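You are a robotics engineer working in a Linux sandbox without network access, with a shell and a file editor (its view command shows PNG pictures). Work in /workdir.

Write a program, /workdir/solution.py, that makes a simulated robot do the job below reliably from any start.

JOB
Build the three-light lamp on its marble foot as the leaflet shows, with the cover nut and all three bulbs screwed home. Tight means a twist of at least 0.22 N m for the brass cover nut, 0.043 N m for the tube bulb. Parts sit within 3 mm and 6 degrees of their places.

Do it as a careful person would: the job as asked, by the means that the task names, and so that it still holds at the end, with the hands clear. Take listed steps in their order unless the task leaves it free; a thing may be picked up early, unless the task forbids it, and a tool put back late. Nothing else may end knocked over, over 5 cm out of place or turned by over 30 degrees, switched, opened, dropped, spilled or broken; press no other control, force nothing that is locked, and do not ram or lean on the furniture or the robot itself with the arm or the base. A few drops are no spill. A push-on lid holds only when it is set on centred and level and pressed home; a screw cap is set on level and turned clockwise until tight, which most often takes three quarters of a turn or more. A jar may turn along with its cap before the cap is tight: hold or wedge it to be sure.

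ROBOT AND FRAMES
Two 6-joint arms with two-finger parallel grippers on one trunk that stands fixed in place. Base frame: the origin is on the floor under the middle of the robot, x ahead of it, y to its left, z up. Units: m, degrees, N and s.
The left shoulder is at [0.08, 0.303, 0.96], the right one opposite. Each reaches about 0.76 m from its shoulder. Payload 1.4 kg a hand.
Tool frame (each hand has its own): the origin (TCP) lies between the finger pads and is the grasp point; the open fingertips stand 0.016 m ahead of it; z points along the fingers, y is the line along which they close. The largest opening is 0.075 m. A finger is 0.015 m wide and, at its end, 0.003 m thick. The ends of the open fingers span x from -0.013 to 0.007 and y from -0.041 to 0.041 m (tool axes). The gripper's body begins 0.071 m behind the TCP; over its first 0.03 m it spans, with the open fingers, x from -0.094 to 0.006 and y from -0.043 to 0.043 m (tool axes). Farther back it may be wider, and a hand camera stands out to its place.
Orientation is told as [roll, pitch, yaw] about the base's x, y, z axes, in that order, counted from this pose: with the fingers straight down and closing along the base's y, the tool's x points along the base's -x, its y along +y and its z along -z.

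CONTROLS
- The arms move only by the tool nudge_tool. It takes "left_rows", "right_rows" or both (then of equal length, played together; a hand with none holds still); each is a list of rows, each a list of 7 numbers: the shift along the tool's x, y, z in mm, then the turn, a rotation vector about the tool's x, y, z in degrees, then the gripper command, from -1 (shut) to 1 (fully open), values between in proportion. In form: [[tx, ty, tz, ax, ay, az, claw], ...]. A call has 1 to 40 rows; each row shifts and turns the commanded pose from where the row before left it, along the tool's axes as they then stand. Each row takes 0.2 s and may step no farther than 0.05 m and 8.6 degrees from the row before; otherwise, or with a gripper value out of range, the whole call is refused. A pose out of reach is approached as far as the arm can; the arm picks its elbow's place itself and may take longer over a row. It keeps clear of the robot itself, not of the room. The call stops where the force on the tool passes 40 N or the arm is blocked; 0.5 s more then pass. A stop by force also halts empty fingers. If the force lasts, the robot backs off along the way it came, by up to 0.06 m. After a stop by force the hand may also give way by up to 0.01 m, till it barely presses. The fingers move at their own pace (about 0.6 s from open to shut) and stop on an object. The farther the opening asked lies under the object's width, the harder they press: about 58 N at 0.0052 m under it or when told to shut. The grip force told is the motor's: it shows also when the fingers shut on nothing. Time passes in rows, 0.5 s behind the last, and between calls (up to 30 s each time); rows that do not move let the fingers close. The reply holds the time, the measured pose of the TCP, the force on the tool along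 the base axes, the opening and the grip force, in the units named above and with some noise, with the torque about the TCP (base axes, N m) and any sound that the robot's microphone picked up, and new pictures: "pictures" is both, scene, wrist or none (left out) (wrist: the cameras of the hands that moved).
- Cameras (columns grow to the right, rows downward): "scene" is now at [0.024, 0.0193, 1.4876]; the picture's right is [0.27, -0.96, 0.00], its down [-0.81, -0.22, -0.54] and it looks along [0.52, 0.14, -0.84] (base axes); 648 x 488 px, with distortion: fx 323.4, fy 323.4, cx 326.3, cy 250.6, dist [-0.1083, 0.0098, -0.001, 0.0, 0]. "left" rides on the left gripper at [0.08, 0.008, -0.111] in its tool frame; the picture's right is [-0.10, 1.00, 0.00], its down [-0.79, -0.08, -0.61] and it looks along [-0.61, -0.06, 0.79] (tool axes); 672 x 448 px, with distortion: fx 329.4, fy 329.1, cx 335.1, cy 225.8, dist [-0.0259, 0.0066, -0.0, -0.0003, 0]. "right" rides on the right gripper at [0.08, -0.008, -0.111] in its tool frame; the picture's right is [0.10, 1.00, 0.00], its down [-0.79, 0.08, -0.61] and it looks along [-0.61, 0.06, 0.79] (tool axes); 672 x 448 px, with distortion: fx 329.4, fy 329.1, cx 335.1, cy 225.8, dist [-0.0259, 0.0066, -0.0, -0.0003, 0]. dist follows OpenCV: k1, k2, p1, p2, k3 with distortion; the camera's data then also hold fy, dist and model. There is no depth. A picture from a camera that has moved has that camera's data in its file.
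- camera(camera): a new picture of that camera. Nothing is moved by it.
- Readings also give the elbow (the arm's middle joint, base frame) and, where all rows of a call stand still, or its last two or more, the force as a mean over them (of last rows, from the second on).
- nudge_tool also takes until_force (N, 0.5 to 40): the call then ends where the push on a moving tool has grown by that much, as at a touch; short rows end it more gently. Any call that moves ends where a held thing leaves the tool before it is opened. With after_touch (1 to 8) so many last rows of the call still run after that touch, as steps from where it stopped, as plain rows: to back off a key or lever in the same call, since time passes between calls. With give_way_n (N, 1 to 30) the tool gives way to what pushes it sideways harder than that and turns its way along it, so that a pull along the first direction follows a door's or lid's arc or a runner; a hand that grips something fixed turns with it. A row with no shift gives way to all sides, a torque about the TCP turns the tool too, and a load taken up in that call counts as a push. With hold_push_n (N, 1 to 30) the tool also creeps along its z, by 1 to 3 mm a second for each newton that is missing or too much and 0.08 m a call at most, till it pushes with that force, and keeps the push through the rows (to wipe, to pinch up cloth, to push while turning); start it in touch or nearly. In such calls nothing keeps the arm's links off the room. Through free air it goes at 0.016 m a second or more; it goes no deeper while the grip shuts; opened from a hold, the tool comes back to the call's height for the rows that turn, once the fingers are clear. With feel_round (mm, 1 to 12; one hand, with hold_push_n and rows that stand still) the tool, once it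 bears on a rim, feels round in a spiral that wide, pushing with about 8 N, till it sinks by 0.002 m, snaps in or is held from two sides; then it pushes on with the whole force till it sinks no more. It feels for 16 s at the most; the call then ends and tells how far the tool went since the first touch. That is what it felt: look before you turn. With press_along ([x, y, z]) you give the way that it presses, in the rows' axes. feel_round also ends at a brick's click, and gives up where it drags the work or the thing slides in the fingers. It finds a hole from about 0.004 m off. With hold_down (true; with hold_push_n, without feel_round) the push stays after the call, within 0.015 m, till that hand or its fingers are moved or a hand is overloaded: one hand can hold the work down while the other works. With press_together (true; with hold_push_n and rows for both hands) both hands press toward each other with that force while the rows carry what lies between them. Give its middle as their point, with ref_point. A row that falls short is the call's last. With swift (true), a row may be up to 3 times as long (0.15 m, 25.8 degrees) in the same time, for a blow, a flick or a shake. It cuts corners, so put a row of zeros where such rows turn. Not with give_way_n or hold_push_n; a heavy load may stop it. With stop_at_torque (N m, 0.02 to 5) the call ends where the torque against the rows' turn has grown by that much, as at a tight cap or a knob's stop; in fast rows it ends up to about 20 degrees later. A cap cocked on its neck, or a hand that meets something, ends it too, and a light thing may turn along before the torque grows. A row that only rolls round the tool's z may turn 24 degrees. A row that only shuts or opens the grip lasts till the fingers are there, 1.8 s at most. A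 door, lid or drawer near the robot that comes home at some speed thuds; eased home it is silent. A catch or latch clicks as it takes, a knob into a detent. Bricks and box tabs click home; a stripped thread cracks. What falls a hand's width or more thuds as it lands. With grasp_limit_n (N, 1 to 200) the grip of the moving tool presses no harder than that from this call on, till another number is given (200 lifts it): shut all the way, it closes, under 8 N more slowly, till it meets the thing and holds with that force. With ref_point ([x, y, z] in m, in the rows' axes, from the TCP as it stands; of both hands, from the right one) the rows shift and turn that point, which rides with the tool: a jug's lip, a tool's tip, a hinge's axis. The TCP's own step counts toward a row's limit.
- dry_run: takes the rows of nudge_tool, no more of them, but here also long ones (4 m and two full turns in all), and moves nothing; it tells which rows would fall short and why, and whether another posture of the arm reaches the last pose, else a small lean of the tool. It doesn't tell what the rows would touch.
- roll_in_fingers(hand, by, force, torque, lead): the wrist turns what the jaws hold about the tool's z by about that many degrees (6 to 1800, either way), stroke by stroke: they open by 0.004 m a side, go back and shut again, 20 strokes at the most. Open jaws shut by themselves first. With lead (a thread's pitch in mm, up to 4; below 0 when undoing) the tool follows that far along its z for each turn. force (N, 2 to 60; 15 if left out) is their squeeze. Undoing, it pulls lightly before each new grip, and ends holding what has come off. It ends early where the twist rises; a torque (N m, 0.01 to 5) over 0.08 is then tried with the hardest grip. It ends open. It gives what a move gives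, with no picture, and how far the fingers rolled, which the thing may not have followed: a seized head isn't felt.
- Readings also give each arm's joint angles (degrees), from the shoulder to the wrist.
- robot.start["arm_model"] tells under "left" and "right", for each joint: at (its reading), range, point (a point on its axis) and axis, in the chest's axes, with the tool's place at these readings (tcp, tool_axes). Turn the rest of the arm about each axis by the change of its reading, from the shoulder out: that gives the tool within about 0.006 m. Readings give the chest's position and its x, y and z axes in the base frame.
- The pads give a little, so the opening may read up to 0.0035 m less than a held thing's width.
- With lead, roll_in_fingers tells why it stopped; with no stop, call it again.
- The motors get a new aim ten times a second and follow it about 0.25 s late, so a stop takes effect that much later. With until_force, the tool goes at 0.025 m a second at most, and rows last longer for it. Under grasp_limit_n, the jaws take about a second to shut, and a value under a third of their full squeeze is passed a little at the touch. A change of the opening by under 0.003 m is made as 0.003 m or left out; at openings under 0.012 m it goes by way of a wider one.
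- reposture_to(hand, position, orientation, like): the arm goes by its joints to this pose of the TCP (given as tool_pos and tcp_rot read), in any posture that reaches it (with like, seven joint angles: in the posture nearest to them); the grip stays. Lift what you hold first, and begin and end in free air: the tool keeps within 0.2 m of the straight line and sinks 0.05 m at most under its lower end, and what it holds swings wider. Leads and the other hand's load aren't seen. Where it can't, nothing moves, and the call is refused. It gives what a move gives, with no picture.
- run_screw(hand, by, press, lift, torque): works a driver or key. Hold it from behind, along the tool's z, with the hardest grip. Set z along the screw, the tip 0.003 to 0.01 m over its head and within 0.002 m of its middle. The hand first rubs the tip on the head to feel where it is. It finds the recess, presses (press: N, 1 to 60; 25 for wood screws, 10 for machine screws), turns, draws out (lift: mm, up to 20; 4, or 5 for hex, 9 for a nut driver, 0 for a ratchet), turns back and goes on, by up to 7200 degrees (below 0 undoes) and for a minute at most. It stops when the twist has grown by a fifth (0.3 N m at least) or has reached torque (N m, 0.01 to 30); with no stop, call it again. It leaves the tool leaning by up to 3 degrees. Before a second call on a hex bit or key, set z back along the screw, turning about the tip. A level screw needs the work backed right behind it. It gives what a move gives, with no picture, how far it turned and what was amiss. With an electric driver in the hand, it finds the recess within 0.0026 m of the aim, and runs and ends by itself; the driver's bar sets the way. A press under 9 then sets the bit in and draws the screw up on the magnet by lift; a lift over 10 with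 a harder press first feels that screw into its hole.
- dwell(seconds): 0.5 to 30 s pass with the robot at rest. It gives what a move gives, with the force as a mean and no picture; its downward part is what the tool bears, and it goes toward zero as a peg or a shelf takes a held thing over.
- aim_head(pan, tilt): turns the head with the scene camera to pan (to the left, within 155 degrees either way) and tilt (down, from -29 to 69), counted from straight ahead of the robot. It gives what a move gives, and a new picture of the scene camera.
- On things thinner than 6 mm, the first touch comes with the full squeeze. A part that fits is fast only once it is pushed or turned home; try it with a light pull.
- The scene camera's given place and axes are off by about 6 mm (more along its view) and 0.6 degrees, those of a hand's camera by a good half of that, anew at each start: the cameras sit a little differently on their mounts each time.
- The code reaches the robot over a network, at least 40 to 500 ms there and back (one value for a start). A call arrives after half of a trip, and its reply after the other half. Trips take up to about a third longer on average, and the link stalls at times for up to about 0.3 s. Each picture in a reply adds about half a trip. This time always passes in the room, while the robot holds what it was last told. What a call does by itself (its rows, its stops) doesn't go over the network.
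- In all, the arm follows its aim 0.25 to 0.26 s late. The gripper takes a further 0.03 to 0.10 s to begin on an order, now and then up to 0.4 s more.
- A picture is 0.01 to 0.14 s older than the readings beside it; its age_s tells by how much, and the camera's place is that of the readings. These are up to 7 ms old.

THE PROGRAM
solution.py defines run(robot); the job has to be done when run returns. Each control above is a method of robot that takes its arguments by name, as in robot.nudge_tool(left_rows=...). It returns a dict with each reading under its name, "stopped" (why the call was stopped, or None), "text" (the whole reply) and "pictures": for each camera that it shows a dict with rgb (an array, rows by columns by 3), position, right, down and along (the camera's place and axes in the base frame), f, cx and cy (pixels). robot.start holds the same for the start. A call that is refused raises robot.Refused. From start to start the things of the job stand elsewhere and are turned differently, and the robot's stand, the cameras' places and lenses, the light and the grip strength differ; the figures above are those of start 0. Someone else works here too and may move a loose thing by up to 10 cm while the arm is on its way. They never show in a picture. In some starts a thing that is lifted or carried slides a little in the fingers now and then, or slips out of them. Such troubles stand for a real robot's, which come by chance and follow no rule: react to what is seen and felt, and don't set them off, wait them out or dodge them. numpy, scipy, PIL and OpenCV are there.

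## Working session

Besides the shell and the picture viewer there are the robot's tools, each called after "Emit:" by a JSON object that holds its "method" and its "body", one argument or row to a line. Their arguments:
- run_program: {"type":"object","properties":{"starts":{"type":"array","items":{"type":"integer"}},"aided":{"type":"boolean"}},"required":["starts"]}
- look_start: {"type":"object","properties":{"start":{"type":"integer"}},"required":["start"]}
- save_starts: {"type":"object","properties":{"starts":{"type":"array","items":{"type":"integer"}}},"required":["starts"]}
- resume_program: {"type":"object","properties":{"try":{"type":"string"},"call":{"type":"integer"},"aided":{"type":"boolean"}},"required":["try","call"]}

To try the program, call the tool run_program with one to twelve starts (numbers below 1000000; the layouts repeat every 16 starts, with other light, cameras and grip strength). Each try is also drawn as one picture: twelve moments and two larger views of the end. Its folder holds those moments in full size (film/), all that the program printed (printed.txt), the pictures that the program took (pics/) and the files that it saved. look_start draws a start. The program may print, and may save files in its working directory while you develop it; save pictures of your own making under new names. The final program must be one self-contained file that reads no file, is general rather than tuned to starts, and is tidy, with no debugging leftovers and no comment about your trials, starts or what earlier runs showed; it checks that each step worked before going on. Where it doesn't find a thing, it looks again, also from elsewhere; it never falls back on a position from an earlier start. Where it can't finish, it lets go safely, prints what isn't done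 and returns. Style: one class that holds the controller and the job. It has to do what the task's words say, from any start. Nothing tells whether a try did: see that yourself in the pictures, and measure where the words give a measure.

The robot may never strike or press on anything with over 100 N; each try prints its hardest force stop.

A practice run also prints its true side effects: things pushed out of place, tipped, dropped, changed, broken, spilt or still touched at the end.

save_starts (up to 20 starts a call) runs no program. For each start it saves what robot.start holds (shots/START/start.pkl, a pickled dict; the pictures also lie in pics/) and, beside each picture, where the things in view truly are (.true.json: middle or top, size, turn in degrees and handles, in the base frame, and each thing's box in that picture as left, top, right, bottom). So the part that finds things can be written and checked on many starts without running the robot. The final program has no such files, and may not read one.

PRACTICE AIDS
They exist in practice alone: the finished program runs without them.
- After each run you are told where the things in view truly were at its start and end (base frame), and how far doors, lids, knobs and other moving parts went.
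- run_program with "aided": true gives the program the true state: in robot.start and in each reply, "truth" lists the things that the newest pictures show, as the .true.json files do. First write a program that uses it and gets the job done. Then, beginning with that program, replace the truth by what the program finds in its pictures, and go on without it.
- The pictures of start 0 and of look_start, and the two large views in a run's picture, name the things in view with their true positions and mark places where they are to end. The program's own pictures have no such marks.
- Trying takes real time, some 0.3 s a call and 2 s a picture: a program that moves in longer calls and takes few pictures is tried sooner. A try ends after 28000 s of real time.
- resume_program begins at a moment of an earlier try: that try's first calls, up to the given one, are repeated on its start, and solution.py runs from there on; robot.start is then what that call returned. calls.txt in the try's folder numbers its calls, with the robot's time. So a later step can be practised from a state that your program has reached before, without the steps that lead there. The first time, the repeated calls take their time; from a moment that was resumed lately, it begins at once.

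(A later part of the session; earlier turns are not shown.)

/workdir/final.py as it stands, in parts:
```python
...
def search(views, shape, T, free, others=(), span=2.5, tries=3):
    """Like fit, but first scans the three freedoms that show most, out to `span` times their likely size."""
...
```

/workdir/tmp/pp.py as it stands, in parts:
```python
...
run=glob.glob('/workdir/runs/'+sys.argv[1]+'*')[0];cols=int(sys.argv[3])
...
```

```bash
cd /workdir && ls runs/043_start140/pics | grep png | tail -16 | tr '\n' ' '; python - <<'E'
import glob,subprocess,re
fs=sorted(glob.glob('/workdir/runs/043_start140/pics/*.png'))[-6:]
n=[int(re.search(r'(\d+)_\w+\.png',f).group(1)) for f in fs]
print(subprocess.run(f'python tmp/pp.py 043_start140 {n[0]}-{n[-1]} 2',shell=True,capture_output=True,text=True))
E
cat tmp/p1.py; cat src/b4_plan.py
```

```text
319_left.png 323_left.png 324_right.png 327_left.png 328_left.png 330_left.png 331_right.png 333_left.png 337_left.png 340_left.png 344_left.png 345_right.png 348_left.png 349_left.png 350_left.png 355_left.png CompletedProcess(args='python tmp/pp.py 043_start140 344-355 2', returncode=0, stdout='6\n', stderr='')
"""pseudo-log from the pictures of a final run"""
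import sys,json;sys.path.insert(0,'/workdir/tmp')
from m1 import *
def pseudo(run,ref):
    L=merged('runs/'+ref);mount={h:inv(readpose(L[1],h))@camera_pose(L[1]['pictures'][h]) for h in HANDS}
    def at(n,h,r,width):
        J=json.load(open(f'/workdir/runs/{run}/pics/{n:03d}_{h}.json'));J['rgb']=cv2.imread(f'/workdir/runs/{run}/pics/{n:03d}_{h}.png')[...,::-1].copy()
        T=camera_pose(J)@inv(mount[h]);u,_,v=np.linalg.svd(T[:3,:3]);T[:3,:3]=u@v;q=np.degrees(inverse(h,T)[0])
        return {**r,'pictures':{h:J},h+'_tool_pos':T[:3,3],h+'_tcp_rot':Rotation.from_matrix((T@FINGERS_DOWN)[:3,:3]).as_euler('xyz',degrees=True),h+'_joint angles':np.insert(q,2,0),h+'_gripper_width':width}
    return at,L


# ---------------------------------------------------------------- holds and the room they need

# height on the thing, its width there, how far ahead of the TCP the pads meet it, how much wider they open (mm); its use
BUILD, CARRY, PINCH, ENDWISE = range(4)
GRIPS = {"foot": [(62, 7.2, 0, 20, BUILD)],
         "column": [(55.5, 41.2, 2, 20, BUILD), (25, 45.6, 3, 20, CARRY), (25, 45.6, 11, 10, PINCH), (29, 58, 9, 12, ENDWISE)],
         "hub": [(12.5, 58, 7, 17, BUILD), (4, 58, 7, 17, PINCH)],
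         "arm": [(62, 19.3, 0, 20, BUILD), (13, 28.8, 6, 20, CARRY), (64, 19.3, 10, 14, PINCH), (38, 19.3, 8, 14, PINCH),
                 (17, 16, 10.5, 14, ENDWISE)],
         "nut": [(26, 27.9, 3, 20, BUILD), (1, 54, 5, 20, PINCH)],
         "cup": [(10.6, 51, 9, 20, BUILD), (5, 50, 11.5, 20, PINCH)],
         "sleeve": [(38.5, 37.9, 3, 20, BUILD), (14, 26.9, 5, 20, CARRY), (14, 26.9, 11, 10, PINCH), (25, 50, 9, 12, ENDWISE)],
         "shade": [(62, 63.5, 9, 11.5, BUILD)],
         "bulb": [(42, 24, 3, 20, BUILD), (34, 24, 7, 20, CARRY), (23, 24, 7, 20, CARRY), (4.5, 13, 7, 20, CARRY),
                  (42, 24, 10, 10, PINCH), (28, 24, 10, 10, PINCH), (28.85, 57.7, 10, 12, ENDWISE)]}
SQUEEZE = {"foot": 200, "column": 30, "hub": 35, "arm": 45, "nut": 30, "cup": 18, "sleeve": 18, "shade": 14, "bulb": 14}
DROOP = {"foot": 0.022}      # how far a thing's weight pulls the hand down
TILTS = np.r_[-165:-14:15, 0, 8, 15, 22, 30, 37, 45, 52, 60:181:15] * DEG
SPINS = upright(0, 0, 0) @ pose(turn=np.outer(np.arange(36) * 10 * DEG, UP))
WIDE = 0.075        # the largest opening
BACK = 0.065        # how far the hand draws back from a hold
PUSH, NARROW = 0.07, 0.014      # the length of a push, and the opening for it
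CAMERA = np.array([0.08, 0, -0.111])

# balls that fill the hand: x, y, z and radius in mm
FINGER_BALLS = np.array([(x, y, z, r) for xs, y, z, r in [
    ((-2, 5), 1.7, 12, 3), ((-11, -4, 3), 2.7, 3, 4), ((-19, -8, 2), 4, -8, 5.5), ((-29, -14, 0), 7.5, -22, 8),
    ((-44, -23, -3), 11, -38, 11), ((-68, -48, -28, -6), 14, -56, 14)] for x in xs]) * MM
BODY_BALLS = np.array([(x, y, -86, 23) for x in (-80, -56, -32, -8) for y in (-29, 0, 29)]
                      + [(-44, 0, -125, 40), (-44, 0, -166, 46), (88, 0, -121, 31), (25, 0, -115, 14),
                         (52, 0, -118, 14)]) * MM
FINGER_CORNERS = np.array([(x, y, z) for x, z, ys in [(7, 15, (0, 3)), (-4, 15, (0, 3)), (-17, 0, (6,)), (-80, -53, (25,))]
                           for y in ys]) * MM


def both_fingers(points, opening):
    points = points + np.multiply.outer(opening / 2, (0, 1, 0))[..., None, :]
    return np.concatenate([points, points * (1, -1, 1)], -2)


def widest_between(shape, tool):
    """The opening at which the fingers, or a slightly larger pair, would first meet a thing."""
    x, y, z = carry(inv(tool), shape.spots).T / MM
    between = (z < 16) & (x < 8) & (x > np.interp(z, (-76, -53, -32, -10, 0, 15), (-94, -80, -45, -26, -17, -4)) - 2)
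    return 2 * MM * (np.abs(y) - np.interp(z, (-53, -15), (3, 0)))[between].max(initial=0)


def holds_of(kind):
    """The tool poses, in a thing's own frame, at which the hand may hold it."""
    spins = np.arange(3, 36, 6) if kind == "hub" else np.arange(36)
    grip, tilt, spin = (a.ravel() for a in np.meshgrid(np.arange(len(GRIPS[kind])), TILTS, spins, indexing="ij"))
    height, width, lead, spare, use = np.array(GRIPS[kind], float)[grip].T
    bow = pose(np.outer((use == ENDWISE) * (kind == "arm"), (-EYE / 2, 0, 0)))
    T = (bow @ SPINS[spin] @ tool_pose(np.outer(height * MM, UP), 0 * tilt, tilt)
         @ pose(np.outer(-lead * MM, UP), np.outer(use == ENDWISE, 90 * DEG * UP)))
    _, first, family = np.unique(np.c_[grip, tilt, spin % {"arm": 36, "hub": 12}.get(kind, 1)], axis=0,
                                 return_index=True, return_inverse=True)
    skin = cKDTree(SHAPES[kind].skin)
    clear = np.array([widest_between(SHAPES[kind], T[k]) < (width[k] + 3.5) * MM
                      and (skin.query(carry(T[k], BODY_BALLS[:, :3]))[0] > BODY_BALLS[:, 3]).all() for k in first])[family]
    clear &= (use != ENDWISE) | (np.abs(np.cos(tilt)) < 0.1)
    builds, doubt = (use == BUILD) & (tilt >= 0) & (tilt < 46 * DEG), np.array([0.0, 0, 2, 3])[use.astype(int)]
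    if kind == "arm":
        eye = np.array([(x, y, 14) for x in (-5, 5) for y in (-10, 0, 10)]) * MM - (EYE, 0, 0)
        doubt[builds] = [2 * hidden(carry(tool, CAMERA), eye, [(SHAPES[kind], np.eye(4)), *hand_shapes(tool, 0.019)]).mean()
                         for tool in T[builds]]
    return Record(T=T, width=width * MM, tilt=tilt, family=family, clear=clear, opening=(width + spare) * MM,
                  builds=builds, doubt=doubt, passes=clear & (use == CARRY) & (height < 25) & (np.abs(tilt + np.pi / 2) < 0.3))


HOLDS = {kind: holds_of(kind) for kind in GRIPS}


def arm_balls(hand, tools, opening):
    """Middles and radii of balls that fill fingers, hand and forearm at each tool pose."""
    points = forward(hand, inverse(hand, tools)[0])[1]
    fore = points[:, 3, None] + np.linspace(0, 1, 5)[:, None] * (points[:, 2, None] - points[:, 3, None])
    return (np.concatenate([carry(tools, both_fingers(FINGER_BALLS[:, :3], opening)), carry(tools, BODY_BALLS[:, :3]),
                            fore], 1), np.r_[FINGER_BALLS[:, 3], FINGER_BALLS[:, 3], BODY_BALLS[:, 3], [0.05] * 5])


def padded(middles, radii, more=0.0):
    """An arm's balls with the room that the robot keeps between its arms."""
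    return middles, radii + np.where(radii > 0.02, 14 * MM, MM) + more


def finger_height(tools, opening):
    return carry(tools, both_fingers(FINGER_CORNERS, opening))[..., 2].min(-1) - TABLE


def from_above(tools, opening):
    """Which tool poses keep the fingers off the table, and don't point them up."""
    return (finger_height(tools, opening) > 0.5 * MM) & (tools[:, 2, 2] < 0.3)


def room_round(points, slack=0.0):
    return Record(tree=cKDTree(points, balanced_tree=False), slack=slack, balls=[], floor=0.0)


def gaps(room, middles, radii):
    """How far each set of balls keeps from the room's points, balls and floor, and from the robot's deck and shoulders."""
    near = np.minimum(room.tree.query(middles, distance_upper_bound=0.085)[0], 0.085) + room.slack
    deck = norm(np.maximum(np.abs(middles - (-0.2, 0, 0.83)) - (0.36, 0.42, 0.063), 0)) - 4 * MM
    shoulders = norm(np.maximum(np.abs(np.abs(middles) - (0.06, 0.3, 0.94)) - (0, 0, 0.05), 0)) - 0.056
    near = np.min([near, deck, shoulders, middles[..., 2] - room.floor], 0)
    for middle, radius in room.balls:
        near = np.minimum(near, norm(middles - middle) - radius)
    return (near - radii).min(-1)


def hand_gaps(room, hand, tools, opening):
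    middles, radii = arm_balls(hand, tools, opening)
    body = 2 * len(FINGER_BALLS)
    return np.minimum(gaps(room, middles, radii), (middles[:, body:, 2] - radii[body:]).min(1) - TABLE)


def crowding(gap):
    """The cost of coming this near to something."""
    return np.where(gap > 1.5 * MM, (np.maximum(12 * MM - gap, 0) / (4.5 * MM)) ** 2, np.inf)


def cheapest(costs, further, most=900):
    """The choice whose known cost and further cost add up least, and that sum. Further costs are found lazily."""
    order, best = np.argsort(costs)[:most], (None, np.inf)
    for first in range(0, len(order), 60):
        batch = order[first:first + 60]
        batch = batch[costs[batch] < best[1]]
        if not len(batch):
            break
        total = costs[batch] + further(batch)
        if total.min() < best[1]:
            best = batch[total.argmin()], total.min()
    return best
```

View /workdir/tmp/a.png

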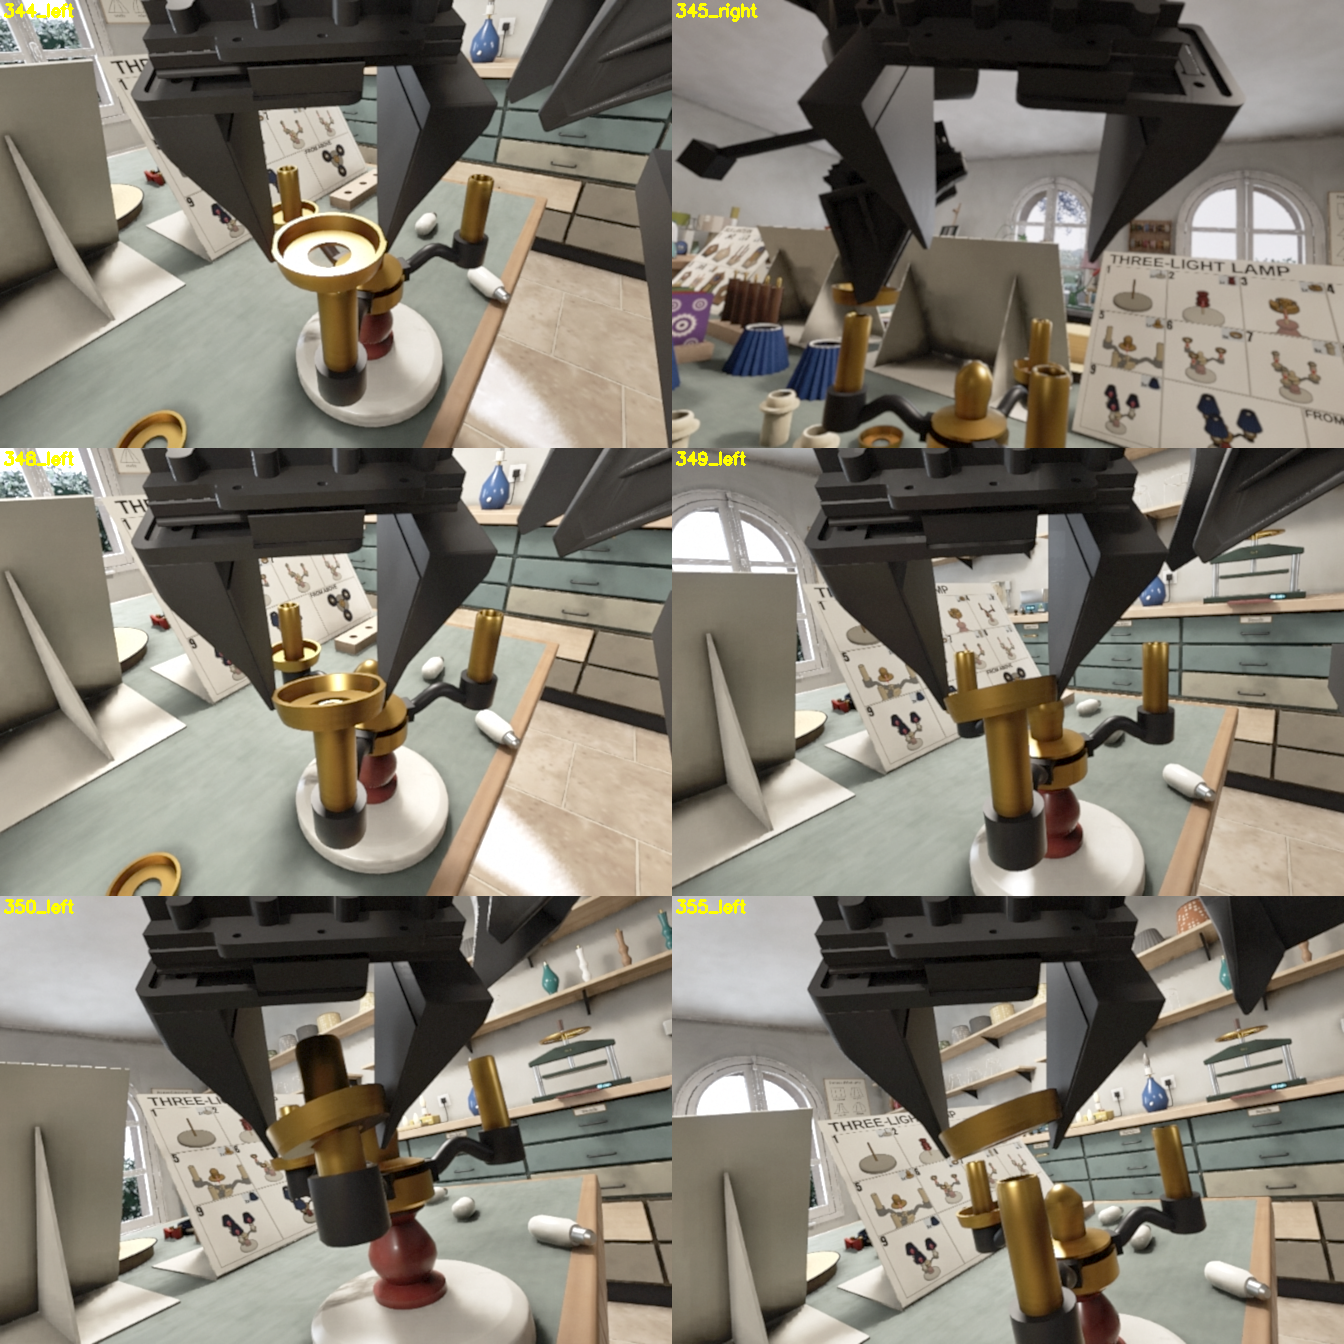

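```bash
cd /workdir; cat tmp/m1.py tmp/d4.py; grep -n "def locate" -A16 src/b3_find.py; grep -n "def all_rests" -A22 src/b3_find.py; grep -n "def tool_pose" -A8 src/a_head.py; cat src/c_ctl.py; cat sol_dev.py
```

```text
import sys;sys.path.insert(0,'/workdir')
from dv import *
def builder(run,ck):
    b=LampBuilder.__new__(LampBuilder);b.__dict__.update(pickle.load(open(f'/workdir/runs/{run}/ck_{ck}.pkl','rb')));b.errors={h:np.r_[e,np.zeros(19-len(e))] for h,e in b.errors.items()};return b
def viewof(b,L,n,h):
    b.reply=L[n];return b.view(h)
if __name__=='__main__':
    b=builder('013_start1',18);L=merged('runs/013_start1');ims=[]
    for n,h in ((42,'left'),(41,'right')):
        v=viewof(b,L,n,h);F=b.base(STEM).T
        f=search([v],SHAPES['foot'],F,freedom(F[:3,3],np.eye(3)*2*MM))
        print((f.T-F)[:3,3]*1000)
        c=project(v,carry(f.T,np.array([0,0,.022])))[0];s=-12;A=np.c_[np.eye(2)*s,250-s*c]
        im=cv2.warpAffine(v.rgb[:,:,::-1].copy(),A,(500,500),flags=cv2.INTER_CUBIC)
        for z in (18,21,24,27):
            a=np.arange(24)*15*DEG
            for p in project(v,carry(f.T,np.c_[3.6*np.cos(a),3.6*np.sin(a),0*a+z]*MM))[0]@A[:,:2].T+A[:,2]: cv2.circle(im,(int(p[0]),int(p[1])),1,{18:(0,0,255),21:(0,255,0),24:(255,0,0),27:(0,0,0)}[z],-1)
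        ims.append(im)
    montage(ims,2)
"""block detection over all logged surveys"""
import sys;sys.path.insert(0,'/workdir')
from dv import *
import os
runs=[SURV[k] for k in range(16)]+[r[9:] for r in sorted(glob.glob('/workdir/runs/03[457]_*'))]
for run in (runs[int(sys.argv[1])::2] if sys.argv[1] in '01' else ['runs/'+a for a in sys.argv[1:]]):
    b,V,X=surveyed(0,run);t=time.time();sh=[];G=[]
    def say(*a):
        if a[0]=='refit': sh.append((round(a[2],2),a[1]))
        if a[0]=='found': G.append(([round(float(g.merit),2) for g in find_things.guesses if g.kind=='block'][:4],a[2]))
    b.say=say;b.map_table(V)
    print(run[5:],b.missing(),G,[s for s in sh if s[1]=='block'],min(sh[-20:]),flush=True)
179:def locate(views, kind, T, shift, others=(), lift=1.5 * MM, any_yaw=False, lean=0.0):
180-    """Fits a thing that rests near T."""
181-    shape = SHAPES[kind]
182-    middle = carry(T, 35 * MM * UP if kind == "bulb" else shape.middle)
183-    turns = lean * T[:3, :2 + (kind in SYMMETRY)].T if lean else [] if is_round(kind, T) else [(8 if any_yaw else 5) * DEG * UP]
184-    free = freedom(middle, np.diag([shift, shift, lift]), turns)
185-    yaws = {"hub": np.arange(0, 120, 24), "bulb": [0, 180]}.get(kind, [0]) if any_yaw and not is_round(kind, T) else [0]
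186-    axis = T[:3, 2] if kind == "hub" else UP
187-    fits = [search(views, shape, turned(T, yaw * DEG * axis, middle), free, others, tries=1 + 2 * (len(yaws) < 3)) for yaw in yaws]
188-    # a bulb shows more outline when its cap faces the camera, so the length found doesn't tell its ends apart
189-    return max(fits, key=lambda found: found.share) if kind == "bulb" else likeliest(fits)
190-
191-
192-def without(view, things):
193-    """A copy of a view that lacks the colours and the edges which some things account for."""
194-    edges = np.zeros(view.open.shape, np.uint8)
195-    for k, (shape, T) in enumerate(things):
29:def all_rests(kind):
30-    """Also the attitudes in which a thing may lie after a fall: those that keep its weight lowest."""
31-    if kind in ("bulb", "foot", "block"):
32-        return usual_rests(kind)
33-    shape = SHAPES[kind]
34-    pitch, spin = np.meshgrid(np.arange(30, 181, 2), np.arange(0, 360, 6) if kind == "arm" else [0], indexing="ij")
35-    attitudes = pose(turn=np.multiply.outer(pitch * DEG, (0, 1, 0))) @ pose(turn=np.multiply.outer(spin * DEG, UP))
36-    height = -(attitudes[..., 2, :3] @ (shape.corners - shape.centre).T).min(-1)
37-    low = np.argwhere(height == ndimage.minimum_filter(height, (21, 9), mode=("nearest", "wrap")))
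38-    return usual_rests(kind) + [resting(kind, attitudes[i, j]) for i, j in low
39-                                if i > 0 and (pitch[i, j] < 180 or kind != "arm")]
40-
41-
42-def leaning_rests(kind):
43-    """Poses in which a thing may lean on others, or lie on top of one."""
44-    attitudes = [pose(turn=(0, pitch * DEG, 0)) @ upright(0, 0, 0, spin * DEG)
45-                 for pitch in range(15, 180, 20) for spin in range(0, 360, 30 if kind == "arm" else 360)]
46-    return ([resting(kind, attitude) for attitude in attitudes]
47-            + [shifted(rest, height * MM * UP) for rest in all_rests(kind) for height in (4, 18)])
48-
49-
50-def hues(view):
51-    r, g, b = np.moveaxis(np.log(cv2.GaussianBlur(view.rgb, (0, 0), 1.2).astype(np.float32) + 10), -1, 0)
96:def tool_pose(at, heading, tilt):
97-    """Tool pose(s) that close level and point `tilt` from straight down towards `heading`."""
98-    return (pose(at, np.multiply.outer(heading, UP)) @ pose(turn=np.multiply.outer(tilt, (0, -1, 0)))
99-            @ FINGERS_DOWN)
100-
101-
102-# ---------------------------------------------------------------- the arms
103-
104-JOINT_RANGE = np.array([[-148, 173], [-88, 118], [18, 175], [-88, 88], [2, 178], [-118, 118]]) * DEG


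# x, y, z in m; heading and tilt in degrees
SURVEY = {
    "left": [(.25, .50, .97, 35, 5), (.33, .60, .97, 10, 15), (.36, .55, .97, -60, 10), (.24, .36, .94, -10, 20),
             (.38, .36, .96, 55, 10), (.38, .32, .95, -50, 35), (.25, .28, 1.0, -85, 0), (.26, .14, .94, -20, 20),
             (.40, .12, .97, -25, 40), (.36, .06, .96, -100, 15), (.28, .10, .98, 30, 0)],
    "right": [(.26, -.08, .97, 10, 10), (.38, -.04, .96, 80, 20), (.40, -.12, .96, 20, 40), (.36, -.14, .97, -45, 0),
              (.24, -.20, .93, 40, 20), (.26, -.28, 1.0, 85, 0), (.38, -.30, .95, 50, 35), (.24, -.33, .94, 0, 15),
              (.36, -.42, .96, 70, 10), (.30, -.48, .97, 25, 25), (.27, -.42, .98, -10, -5)]}


STEM = 3        # the stack of parts on the foot's stem; the stacks 0 to 2 stand on the arms

# in the leaflet's order: the height of each seat over its foot or arm, and how far the part is lowered onto it (mm)
SEATS = {"column": (23.6, 94.4), "hub": (81.6, 36.4), "arm": (88.6, 14.5), "nut": (103, 15), "cup": (26.3, 53.7),
         "sleeve": (29, 51), "bulb": (66.6, 13.5), "shade": (63, 61.5)}
# how far over its seat a screwed part meets its thread, and how near its seat it is seen when home (mm);
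# the squeeze (N), press (mm) and twist (N m) that tighten it; how far the fingers slip round it, if it gives no stop
THREADS = {"nut": Record(start=7.7, home=1.4, squeeze=35, press=12, twist=0.3, slip=np.inf),
           "bulb": Record(start=6, home=1.7, squeeze=11, press=3, twist=0.13, slip=400 * DEG)}
HANGING = turned(np.eye(4), (0, 3 * DEG, 0), (-EYE, 0, 0))      # how an arm hangs till the nut holds it
LIMIT = 8       # setbacks in a row after which the job is given up
SHAKE = np.array([0.8, 0.7, 0.8, 1.3, 1.5, 1.5]) * DEG      # more than friction holds each joint back


def stacks_of(kind):
    return range(3) if COUNTS[kind] == 3 else [STEM]


def seat_on(foot, kind, stack):
    """The pose of a part when it is home, on a foot that stands there."""
    if stack != STEM:
        foot = foot @ upright(0, 0, 0, stack * 120 * DEG) @ pose((PIN + EYE, 0, SEATS["arm"][0] * MM))
    return foot if kind in ("foot", "arm") else foot @ pose(SEATS[kind][0] * MM * UP)


def mouth_of(kind):
    """The point of a part that goes onto its seat first."""
    return np.array([-EYE * (kind == "arm"), 0, 0])


def first_perch(kind):
    """How a part rests over its seat when it has just been put on."""
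    return HANGING if kind == "arm" else pose(THREADS[kind].start * MM * UP) if kind in THREADS else np.eye(4)


def lamp_at(foot, before=None):
    """The shapes and poses of the lamp's parts, up to a kind."""
    kinds = takewhile(lambda kind: kind != before, ["foot", *SEATS])
    return [(SHAPES[kind], seat_on(foot, kind, stack)) for kind in kinds for stack in stacks_of(kind)]


def station(x, y, z, heading, tilt):
    return tool_pose(np.array([x, y, z]), heading * DEG, tilt * DEG)


def eased(count):
    """Shares of a way that starts and ends gently."""
    share = np.arange(1, count + 1) / count
    return share - 0.4 * np.sin(2 * np.pi * share) / (2 * np.pi)


class Setback(Exception):
    """A step didn't work as planned."""


class LampBuilder:
    """The controller and the job."""

    def __init__(self, robot):
        self.robot, self.reply = robot, robot.start
        self.errors = {hand: np.zeros(len(MOUNT_DOUBT)) for hand in HANDS}
        self.level = np.eye(4)
        self.aim = {hand: self.read_pose(hand) for hand in HANDS}
        self.opening = {hand: WIDE for hand in HANDS}
        self.parts, self.traces, self.site = [], [], None
        self.setbacks = 0
        self.dice = np.random.default_rng(0)

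    # ------------------------------------------------------------ readings and moves

    def read_pose(self, hand):
        T = pose(self.reply[f"{hand}_tool_pos"])
        T[:3, :3] = Rotation.from_euler("xyz", self.reply[f"{hand}_tcp_rot"], degrees=True).as_matrix()
        return T @ FINGERS_DOWN

    def joints(self, hand):
        return np.delete(self.reply[f"{hand}_joint angles"], 2) * DEG

    def width(self, hand):
        return self.reply[f"{hand}_gripper_width"]

    def correction(self, hand, q):
        return self.level @ corrected(hand, q, self.errors[hand])

    def tool(self, hand):
        """Where the tool truly is."""
        return self.correction(hand, self.joints(hand)) @ self.read_pose(hand)

    def goal(self, hand):
        """Where the tool truly comes to rest if nothing is in its way."""
        return self.correction(hand, inverse(hand, self.aim[hand])[0]) @ self.aim[hand]

    def in_motor_terms(self, hand, T):
        read = T
        for _ in range(3):
            read = inv(self.correction(hand, inverse(hand, read)[0])) @ T
        return read

    def rebase(self, hand, share=1.0):
        """Counts further moves from where the tool rests, or from part way there, which makes up for friction and load."""
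        self.aim[hand] = between(self.aim[hand], self.read_pose(hand), share)

    def play(self, moves, pictures="none", **options):
        """Takes each hand through its poses, one a row; a number among them is a new opening. False if cut short."""
        rows, stride = {hand: [] for hand in moves}, 2.5 if options.get("swift") else 1
        for hand, poses in moves.items():
            for T in poses:
                if np.isscalar(T):
                    self.opening[hand], target = T, self.aim[hand]
                else:
                    target = self.in_motor_terms(hand, T)
                step = inv(self.aim[hand]) @ target
                shift, turn = step[:3, 3] / MM, turn_between(np.eye(4), step)
                count = int(max(norm(shift) / 48, norm(turn) / (8.4 * DEG)) / stride) + 1
                rows[hand] += [np.r_[shift @ pose(turn=turn * k / count)[:3, :3] / count, turn / DEG / count,
                                     min(2 * self.opening[hand] / WIDE - 1, 1)].round(4).tolist() for k in range(count)]
                self.aim[hand] = target
        total = max(map(len, rows.values()))
        for hand in rows:
            rows[hand] += [[0.0] * 6 + rows[hand][-1][6:]] * (total - len(rows[hand]))
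        for first in range(0, total, 40):
            self.reply = self.robot.nudge_tool(**{f"{hand}_rows": rows[hand][first:first + 40] for hand in rows},
                                               pictures=pictures if first + 40 >= total else "none", **options)
            self.heard()  #D
            for part in self.parts:
                if part.hand:
                    part.T = self.tool(part.hand) @ inv(part.hold)
            if self.reply["stopped"] or any("out of reach" in key for key in self.reply):
                for hand in rows:
                    self.rebase(hand)
                    if "left the tool" in str(self.reply["stopped"]) and self.held(hand):
                        self.lose(self.held(hand), "slipped out of the fingers")
                return False
        return True

    def line(self, start, end, step):
        """Poses along a straight move."""
        rows = max(norm((end - start)[:3, 3]) / step, norm(turn_between(start, end)) / (8 * DEG), 0.1)
        return [between(start, end, share) for share in eased(int(np.ceil(1.4 * rows)))]

    def swing(self, hand, start, end):
        """Poses along a move in which all joints turn evenly."""
        a, b = inverse(hand, start)[0], inverse(hand, end)[0]
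        way = forward(hand, np.linspace(a, b, 9))[0]
        count = 1.4 * 8 * max(max(norm(B[:3, 3] - A[:3, 3]) / 0.045, norm(turn_between(A, B)) / (8 * DEG))
                              for A, B in zip(way, way[1:]))
        return list(forward(hand, a + eased(int(count) + 1)[:, None] * (b - a))[0])

    def glide(self, hand, *stations, step=0.03, rest=0, **options):
        """Straight moves from station to station."""
        poses = [self.goal(hand)]
        for T in stations:
            poses += self.line(poses[-1], T, step)
        return self.play({hand: poses[1:] + poses[-1:] * rest}, **options)

    def grip(self, hand, opening, newtons=200):
        self.play({hand: [opening]}, grasp_limit_n=newtons)
        self.rebase(hand)
        return self.width(hand)

    def travel(self, hand, end, opening=None, **options):
        """Takes a hand to a pose by a free way. Its fingers narrow as it sets out, but widen only on arrival."""
        opening = opening or self.opening[hand]
        self.opening[hand] = min(opening, self.opening[hand])
        poses = [self.goal(hand)]
        for T in self.plan_route(hand, poses[0], end):
            poses += self.swing(hand, poses[-1], T)
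        through = self.play({hand: poses[1:] + [opening]}, **options)
        self.check_grip(hand)
        if not through:
            reached = norm((poses - self.tool(hand))[:, :3, 3]).argmin()
            self.play({hand: poses[reached::-1][:6]})
            raise Setback(f"the {hand} hand was stopped on its way")

    def park(self, hand):
        home = station(0.25, 0.35 * SIDE[hand], 0.98, 0, 10)
        if norm(self.goal(hand)[:3, 3] - home[:3, 3]) > 0.02:
            self.travel(hand, home, None if self.held(hand) else WIDE)

    def shake(self, hand, T):
        """Poses of a dying shake of all joints about T, which leaves none held back by friction but hardly moves the tool."""
        q = inverse(hand, T)[0]
        ways = SHAKE * (2 * np.indices([2] * 6).reshape(6, -1).T - 1)
        way = ways[norm((forward(hand, q + ways)[0] - T)[:, :3, 3] * (1, 1, 2)).argmin()]
        return list(forward(hand, q + np.outer([1, -0.85, 0.7, -0.55, 0.4, -0.25, 0.1, 0], way))[0])

    def settle(self, hand, T):
        """Brings the tool to rest at T. A small miss is half chance, so only half of it is made up for."""
        for _ in range(4):
            if not self.play({hand: self.line(self.goal(hand), T, 0.01) + self.shake(hand, T)}):
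                raise Setback(f"the {hand} hand was stopped")
            miss = self.tool(hand)[:3, 3] - T[:3, 3]
            self.say("settle", hand, miss / MM, turn_between(T, self.tool(hand)) / DEG)  #D
            miss = max(norm(miss * (1, 1, 0.4)), 0.08 * norm(turn_between(T, self.tool(hand))))
            self.rebase(hand, np.interp(miss, (2 * MM, 8 * MM), (0.5, 1)))
            if miss < 1.6 * MM:
                break
import sys
sys.path.insert(0,'/workdir')
from devrun import *
def run(robot):
    b=Dev(robot)
    try:
        b.build()
    except Exception:
        b.say(traceback.format_exc());print('CRASH',traceback.format_exc()[-600:])
```

```bash
cd /workdir && grep -n "def survey" -A40 src/d_look.py; grep -n "def map_table" -A36 src/d_look.py; cat devrun.py; cat build.py
```

```text
76:    def survey(self):
77-        """Learns the arms' errors, finds the things, and maps the table."""
78-        views = self.look_round()
79-        self.errors = bundle_adjust(views)
80-        self.map_table(views)
81-
82-    def map_table(self, views):
83-        self.bare = {hand: table_hue([view for view in views if view.hand == hand]) for hand in HANDS}
84-        self.region = work_region(bare_table(views, self.bare))
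85-        self.add_missing(views, self.region, usual_rests)
86-        self.refit(views, self.region, 3 * MM)
87-        self.level = levelling(self.parts)
88-        for view in views:
89-            self.placed(view, self.level @ view.T)
90-        for part in self.parts:
91-            part.T = grounded(part.kind, shifted(part.T, carry(self.level, part.T[:3, 3]) - part.T[:3, 3]))
92-        doubted = self.refit(views, self.region, MM)
93-        self.add_missing(views, self.region, usual_rests)
94-        self.top = self.free = bare_table(views, self.bare)
95-        self.map_clutter()
96-        self.traces = [part.T[:3, 3] for part in doubted]
97-        for part in doubted:
98-            self.strike_off(part)
99-
100-    def map_clutter(self):
101-        """What is neither bare table nor one of the job's things is taken for an obstacle."""
102-        free = self.free | (distance_to(np.any([footprint(*thing) for thing in self.shapes()], 0)) < 0.012)
103-        holes = ndimage.label(~free)[0]
104-        self.free = free | (np.bincount(holes.ravel()) < 100)[holes]
105-        self.clutter = clutter(self.free, self.top)
82:    def map_table(self, views):
83-        self.bare = {hand: table_hue([view for view in views if view.hand == hand]) for hand in HANDS}
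84-        self.region = work_region(bare_table(views, self.bare))
85-        self.add_missing(views, self.region, usual_rests)
86-        self.refit(views, self.region, 3 * MM)
87-        self.level = levelling(self.parts)
88-        for view in views:
89-            self.placed(view, self.level @ view.T)
90-        for part in self.parts:
91-            part.T = grounded(part.kind, shifted(part.T, carry(self.level, part.T[:3, 3]) - part.T[:3, 3]))
92-        doubted = self.refit(views, self.region, MM)
93-        self.add_missing(views, self.region, usual_rests)
94-        self.top = self.free = bare_table(views, self.bare)
95-        self.map_clutter()
96-        self.traces = [part.T[:3, 3] for part in doubted]
97-        for part in doubted:
98-            self.strike_off(part)
99-
100-    def map_clutter(self):
101-        """What is neither bare table nor one of the job's things is taken for an obstacle."""
102-        free = self.free | (distance_to(np.any([footprint(*thing) for thing in self.shapes()], 0)) < 0.012)
103-        holes = ndimage.label(~free)[0]
104-        self.free = free | (np.bincount(holes.ravel()) < 100)[holes]
105-        self.clutter = clutter(self.free, self.top)
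"""dev wrapper: logging, checkpoints, fit pictures"""
import sys,pickle,glob,time,os,traceback
sys.path.insert(0,'/workdir')
exec(compile(''.join(open(f).read() for f in sorted(glob.glob('/workdir/src/*.py'))),'all','exec'))
from devlib import Rec
from mont import tag
np.set_printoptions(precision=1,suppress=True,linewidth=170)
def crop(v,sh,T,others,t,size=300):
    px=project(v,carry(T,sh.corners))[0]
    lo,hi=np.clip(px.min(0),0,v.rgb.shape[1::-1]),np.clip(px.max(0),0,v.rgb.shape[1::-1]);c=(lo+hi)/2;w=max((hi-lo).max()*1.25,30);s=-size/w
    A=np.c_[np.eye(2)*s,size/2-s*c];im=cv2.warpAffine(v.rgb[:,:,::-1].copy(),A,(size,size),flags=cv2.INTER_CUBIC);im=(255*(im/255.)**.65).astype(np.uint8)
    l=outline(v,sh,T,others,100)
    if len(l.points):
        for p in project(v,carry(T,l.points))[0]@A[:,:2].T+A[:,2]: cv2.circle(im,(int(p[0]*16),int(p[1]*16)),14,(0,255,0),-1,cv2.LINE_AA,4)
    return tag(im,t)
class Dev(LampBuilder):
    def __init__(s,robot,resume=None):
        r=Rec(robot);LampBuilder.__init__(s,r);s._out=open('dev.txt','w');s._k=0;os.makedirs('fits',exist_ok=True);s._t=time.time()
        if resume:
            s.__dict__.update(pickle.load(open(f'/workdir/runs/{resume[0]}/ck_{resume[1]}.pkl','rb')));r._n=resume[1]
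            s.errors={h:np.r_[e,np.zeros(19-len(e))] for h,e in s.errors.items()}
    def say(s,*a): print(s.robot._n,*[round(float(x),2) if isinstance(x,float) else np.array(x) if isinstance(x,tuple) else x for x in a],file=s._out,flush=True)
    def mark(s,t):
        s.say('=====',t,'clock',s.reply['clock'],'real',round(time.time()-s._t),'cpu',round(time.process_time()))
        d={k:v for k,v in s.__dict__.items() if k[0]!='_' and k not in('robot','guesses')};d['reply']={k:v for k,v in s.reply.items() if k!='pictures'}
        pickle.dump(d,open(f'ck_{s.robot._n}.pkl','wb'))
    def show(s,views,shape,found,others,t):
        s.say('  fit',t,views[0].hand[0],found.share,round(found.length),found.amounts)
        for v in views[:2]:
            s._k+=1;cv2.imwrite(f'fits/{s.robot._n:04d}_{s._k:04d}.jpg',crop(v,shape,found.T,others,f'{s.robot._n}{v.hand[0]} {t} {found.share:.2f}'))
    def heard(s):
        t=[l for l in s.reply['text'].split('\n') if not l.startswith(('left_','right_','left joints','right joints','chest','head','clock','picture'))]
        if t: s.say('  !!',t)
LIMIT=3
"""src/*.py -> final.py (self-contained, no dev lines)"""
import glob,re,ast
src=''.join(open(f).read() for f in sorted(glob.glob('/workdir/src/*.py')))
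out=''.join(l for l in src.splitlines(True) if not l.rstrip().endswith('#D'))
ast.parse(out)
assert not re.search(r'self\.(say|show|mark|heard)\(',out)
open('/workdir/final.py','w').write(out)
print(len(out.splitlines()),'lines, longest',max(map(len,out.splitlines())))
```

```bash
cd /workdir && cat tmp/ed.py; grep -n "def surveyed" -A16 dv.py; grep -ln "pseudo" tmp/*.py; sed -n 1,75p src/d_look.py; ls runs/043_start140/pics | grep png | head -30 | tr '\n' ' '; cat runs/043_start140/pics/355_left.json; ls -d runs/03[4579]_* | tr '\n' ' '
```

```text
def sub(f,a,b,c=1):
    f='/workdir/src/'+f;s=open(f).read();assert a in s,(f,a);open(f,'w').write(s.replace(a,b,c))
def between(f,a,b,new):
    f='/workdir/src/'+f;s=open(f).read();i=s.index(a);j=s.index(b,i) if b else len(s);open(f,'w').write(s[:i]+new+s[j:])
59:def surveyed(s,run=None):
60-    import os
61-    run=run or SURV[s];b=LampBuilder(Replay(run));V=b.look_round();f=f'/workdir/{run}/ba2.pkl'
62-    if not os.path.exists(f): E=bundle_adjust(V);pickle.dump((E,[(v.T,v.tool) for v in V]),open(f,'wb'))
63-    E,P=pickle.load(open(f,'rb'));b=LampBuilder(Replay(run));b.errors=E;V=b.look_round()
64-    for v,(T,tool) in zip(V,P): v.T=T
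65-    return b,V,None
66-def stated(s):
67-    b=LampBuilder.__new__(LampBuilder);b.__dict__.update(pickle.load(open('/workdir/'+SURV[s]+'/state.pkl','rb')));b.dice=np.random.default_rng(0)
68-    b.trim={h:np.zeros(6) for h in HANDS};b.opening={h:.075 for h in HANDS}
69-    for p in b.parts: p.stack=None
70-    return b
71-LampBuilder.say=lambda s,*a:print(*a)
72-LampBuilder.heard=LampBuilder.mark=LampBuilder.show=lambda s,*a:None
tmp/k10.py
tmp/k11.py
tmp/k7.py
tmp/k8.py
tmp/k9.py
tmp/p1.py
tmp/p2.py
tmp/p3.py

    # ------------------------------------------------------------ looking

    def view(self, hand):
        picture = self.reply["pictures"][hand]
        view = Record(hand=hand, rgb=picture["rgb"], given=camera_pose(picture), dist=np.array(picture["dist"], float),
                      K=np.array([[picture["f"], 0, picture["cx"]], [0, picture["fy"], picture["cy"]], [0, 0, 1]]),
                      q=self.joints(hand), read=self.read_pose(hand), widths={h: self.width(h) for h in HANDS},
                      readings={h: (self.joints(h), self.read_pose(h)) for h in HANDS})
        return prepare(self.placed(view))

    def look(self, hand):
        self.reply = {**self.reply, "pictures": self.robot.camera(camera=hand)["pictures"]}
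        return self.view(hand)

    def placed(self, view, T=None):
        """Sets where a view's camera and the hands were."""
        tools = {hand: self.correction(hand, q) @ read for hand, (q, read) in view.readings.items()}
        tool = tools[view.hand]
        view.T = seated(tool @ inv(view.read) @ view.given, tool, self.errors[view.hand][6:12])
        if T is not None:
            tools[view.hand], view.T = T @ inv(view.T) @ tool, T
        view.hands = [shape for hand in HANDS for shape in hand_shapes(tools[hand], view.widths[hand])]
        view.open = 1 - painted(view, view.hands)
        return view

    def look_round(self):
        """Takes both cameras over the empty-handed round of stations."""
        views = []
        for stations in zip(*SURVEY.values()):
            ways = {hand: self.swing(hand, self.goal(hand), station(*s)) for hand, s in zip(SURVEY, stations)}
            self.play({hand: way + way[-1:] * 2 for hand, way in ways.items()}, pictures="wrist")
            views += [self.view(hand) for hand in HANDS]
        return views

    def shapes(self, *but):
        return [(SHAPES[part.kind], part.T) for part in self.parts if not any(part is b for b in but)]

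    def loose(self, kind):
        return [part for part in self.parts if part.kind == kind and part.stack is None]

    def missing(self):
        counts = {kind: count - sum(part.kind == kind for part in self.parts) for kind, count in COUNTS.items()}
        return {kind: count for kind, count in counts.items() if count}

    def add_missing(self, views, region, rests):
        """Finds what it can of the missing things. One find may lead to the next, as from the block to a bulb in it."""
        while self.missing() and (things := find_things(views, self.bare, region, self.missing(), self.shapes(), rests)):
            self.parts += [Record(kind=thing.kind, T=thing.T, hand=None, stack=None, cleared=False) for thing in things]
            self.say('found', [(t.kind, round(t.share, 2), round(lean_of(t.T) / DEG)) for t in things if len(things) < 5], self.missing())  #D

    def strike_off(self, part):
        self.parts = [other for other in self.parts if other is not part]

    def refit(self, views, region, lift=1.5 * MM, lean=0.0):
        """Fits the things that rest in a region anew, and strikes off those that the views show to be gone.

        Returns those that it kept, but in doubt."""
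        doubted = []
        for part in self.parts:
            if part.stack is None and not part.hand and region[cells_at(part.T[:3, 3])]:
                others = self.shapes(part)
                seen = best_views(views, SHAPES[part.kind], part.T, 4, others)
                found = locate(seen, part.kind, part.T, 2 * MM, others, lift, any_yaw=part.kind == "bulb")
                if lean and found.share < 0.6:
                    leaning = locate(seen, part.kind, found.T, 2 * MM, others, 3 * MM, lean=lean)
                    found = leaning if leaning.share > max(found.share + 0.08, 0.5) else found
                self.say("refit", part.kind, found.share, round(found.length), (found.T - part.T)[:3, 3] / MM)  #D
                if found.length > 150 and found.share > 0.4:
                    part.T = found.T
                    doubted += [part] * (found.share < 0.52)
                elif found.length > 150:
                    self.strike_off(part)
        return doubted

000_left.png 000_right.png 000_scene.png 001_left.png 001_right.png 002_left.png 002_right.png 004_left.png 004_right.png 005_left.png 005_right.png 007_left.png 007_right.png 008_left.png 008_right.png 010_left.png 010_right.png 011_left.png 011_right.png 013_left.png 013_right.png 014_left.png 014_right.png 016_left.png 016_right.png 020_left.png 024_left.png 028_left.png 029_left.png 036_left.png {"position": [0.2497, 0.2037, 0.9335], "right": [0.7665, 0.6005, 0.2279], "down": [-0.2144, -0.0953, 0.9721], "along": [0.6054, -0.7939, 0.0558], "f": 329.4, "cx": 335.1, "cy": 225.8, "fy": 329.1, "dist": [-0.0259, 0.0066, -0.0, -0.0003, 0], "model": "radial", "age_s": 0.04}runs/034_start25 runs/034_start26 runs/034_start28 runs/034_start29 runs/034_start30 runs/034_start31 runs/034_start32 runs/034_start43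 runs/035_start33 runs/035_start34 runs/035_start35 runs/035_start36 runs/035_start37 runs/035_start39 runs/035_start40 runs/035_start46 runs/035_start54 runs/035_start59 runs/037_start69 runs/037_start70 runs/037_start73 runs/037_start78 runs/037_start86 runs/037_start89 runs/039_start102 runs/039_start105 runs/039_start106 runs/039_start107 runs/039_start108 runs/039_start109 runs/039_start110 runs/039_start111 runs/039_start96 runs/039_start98 
```

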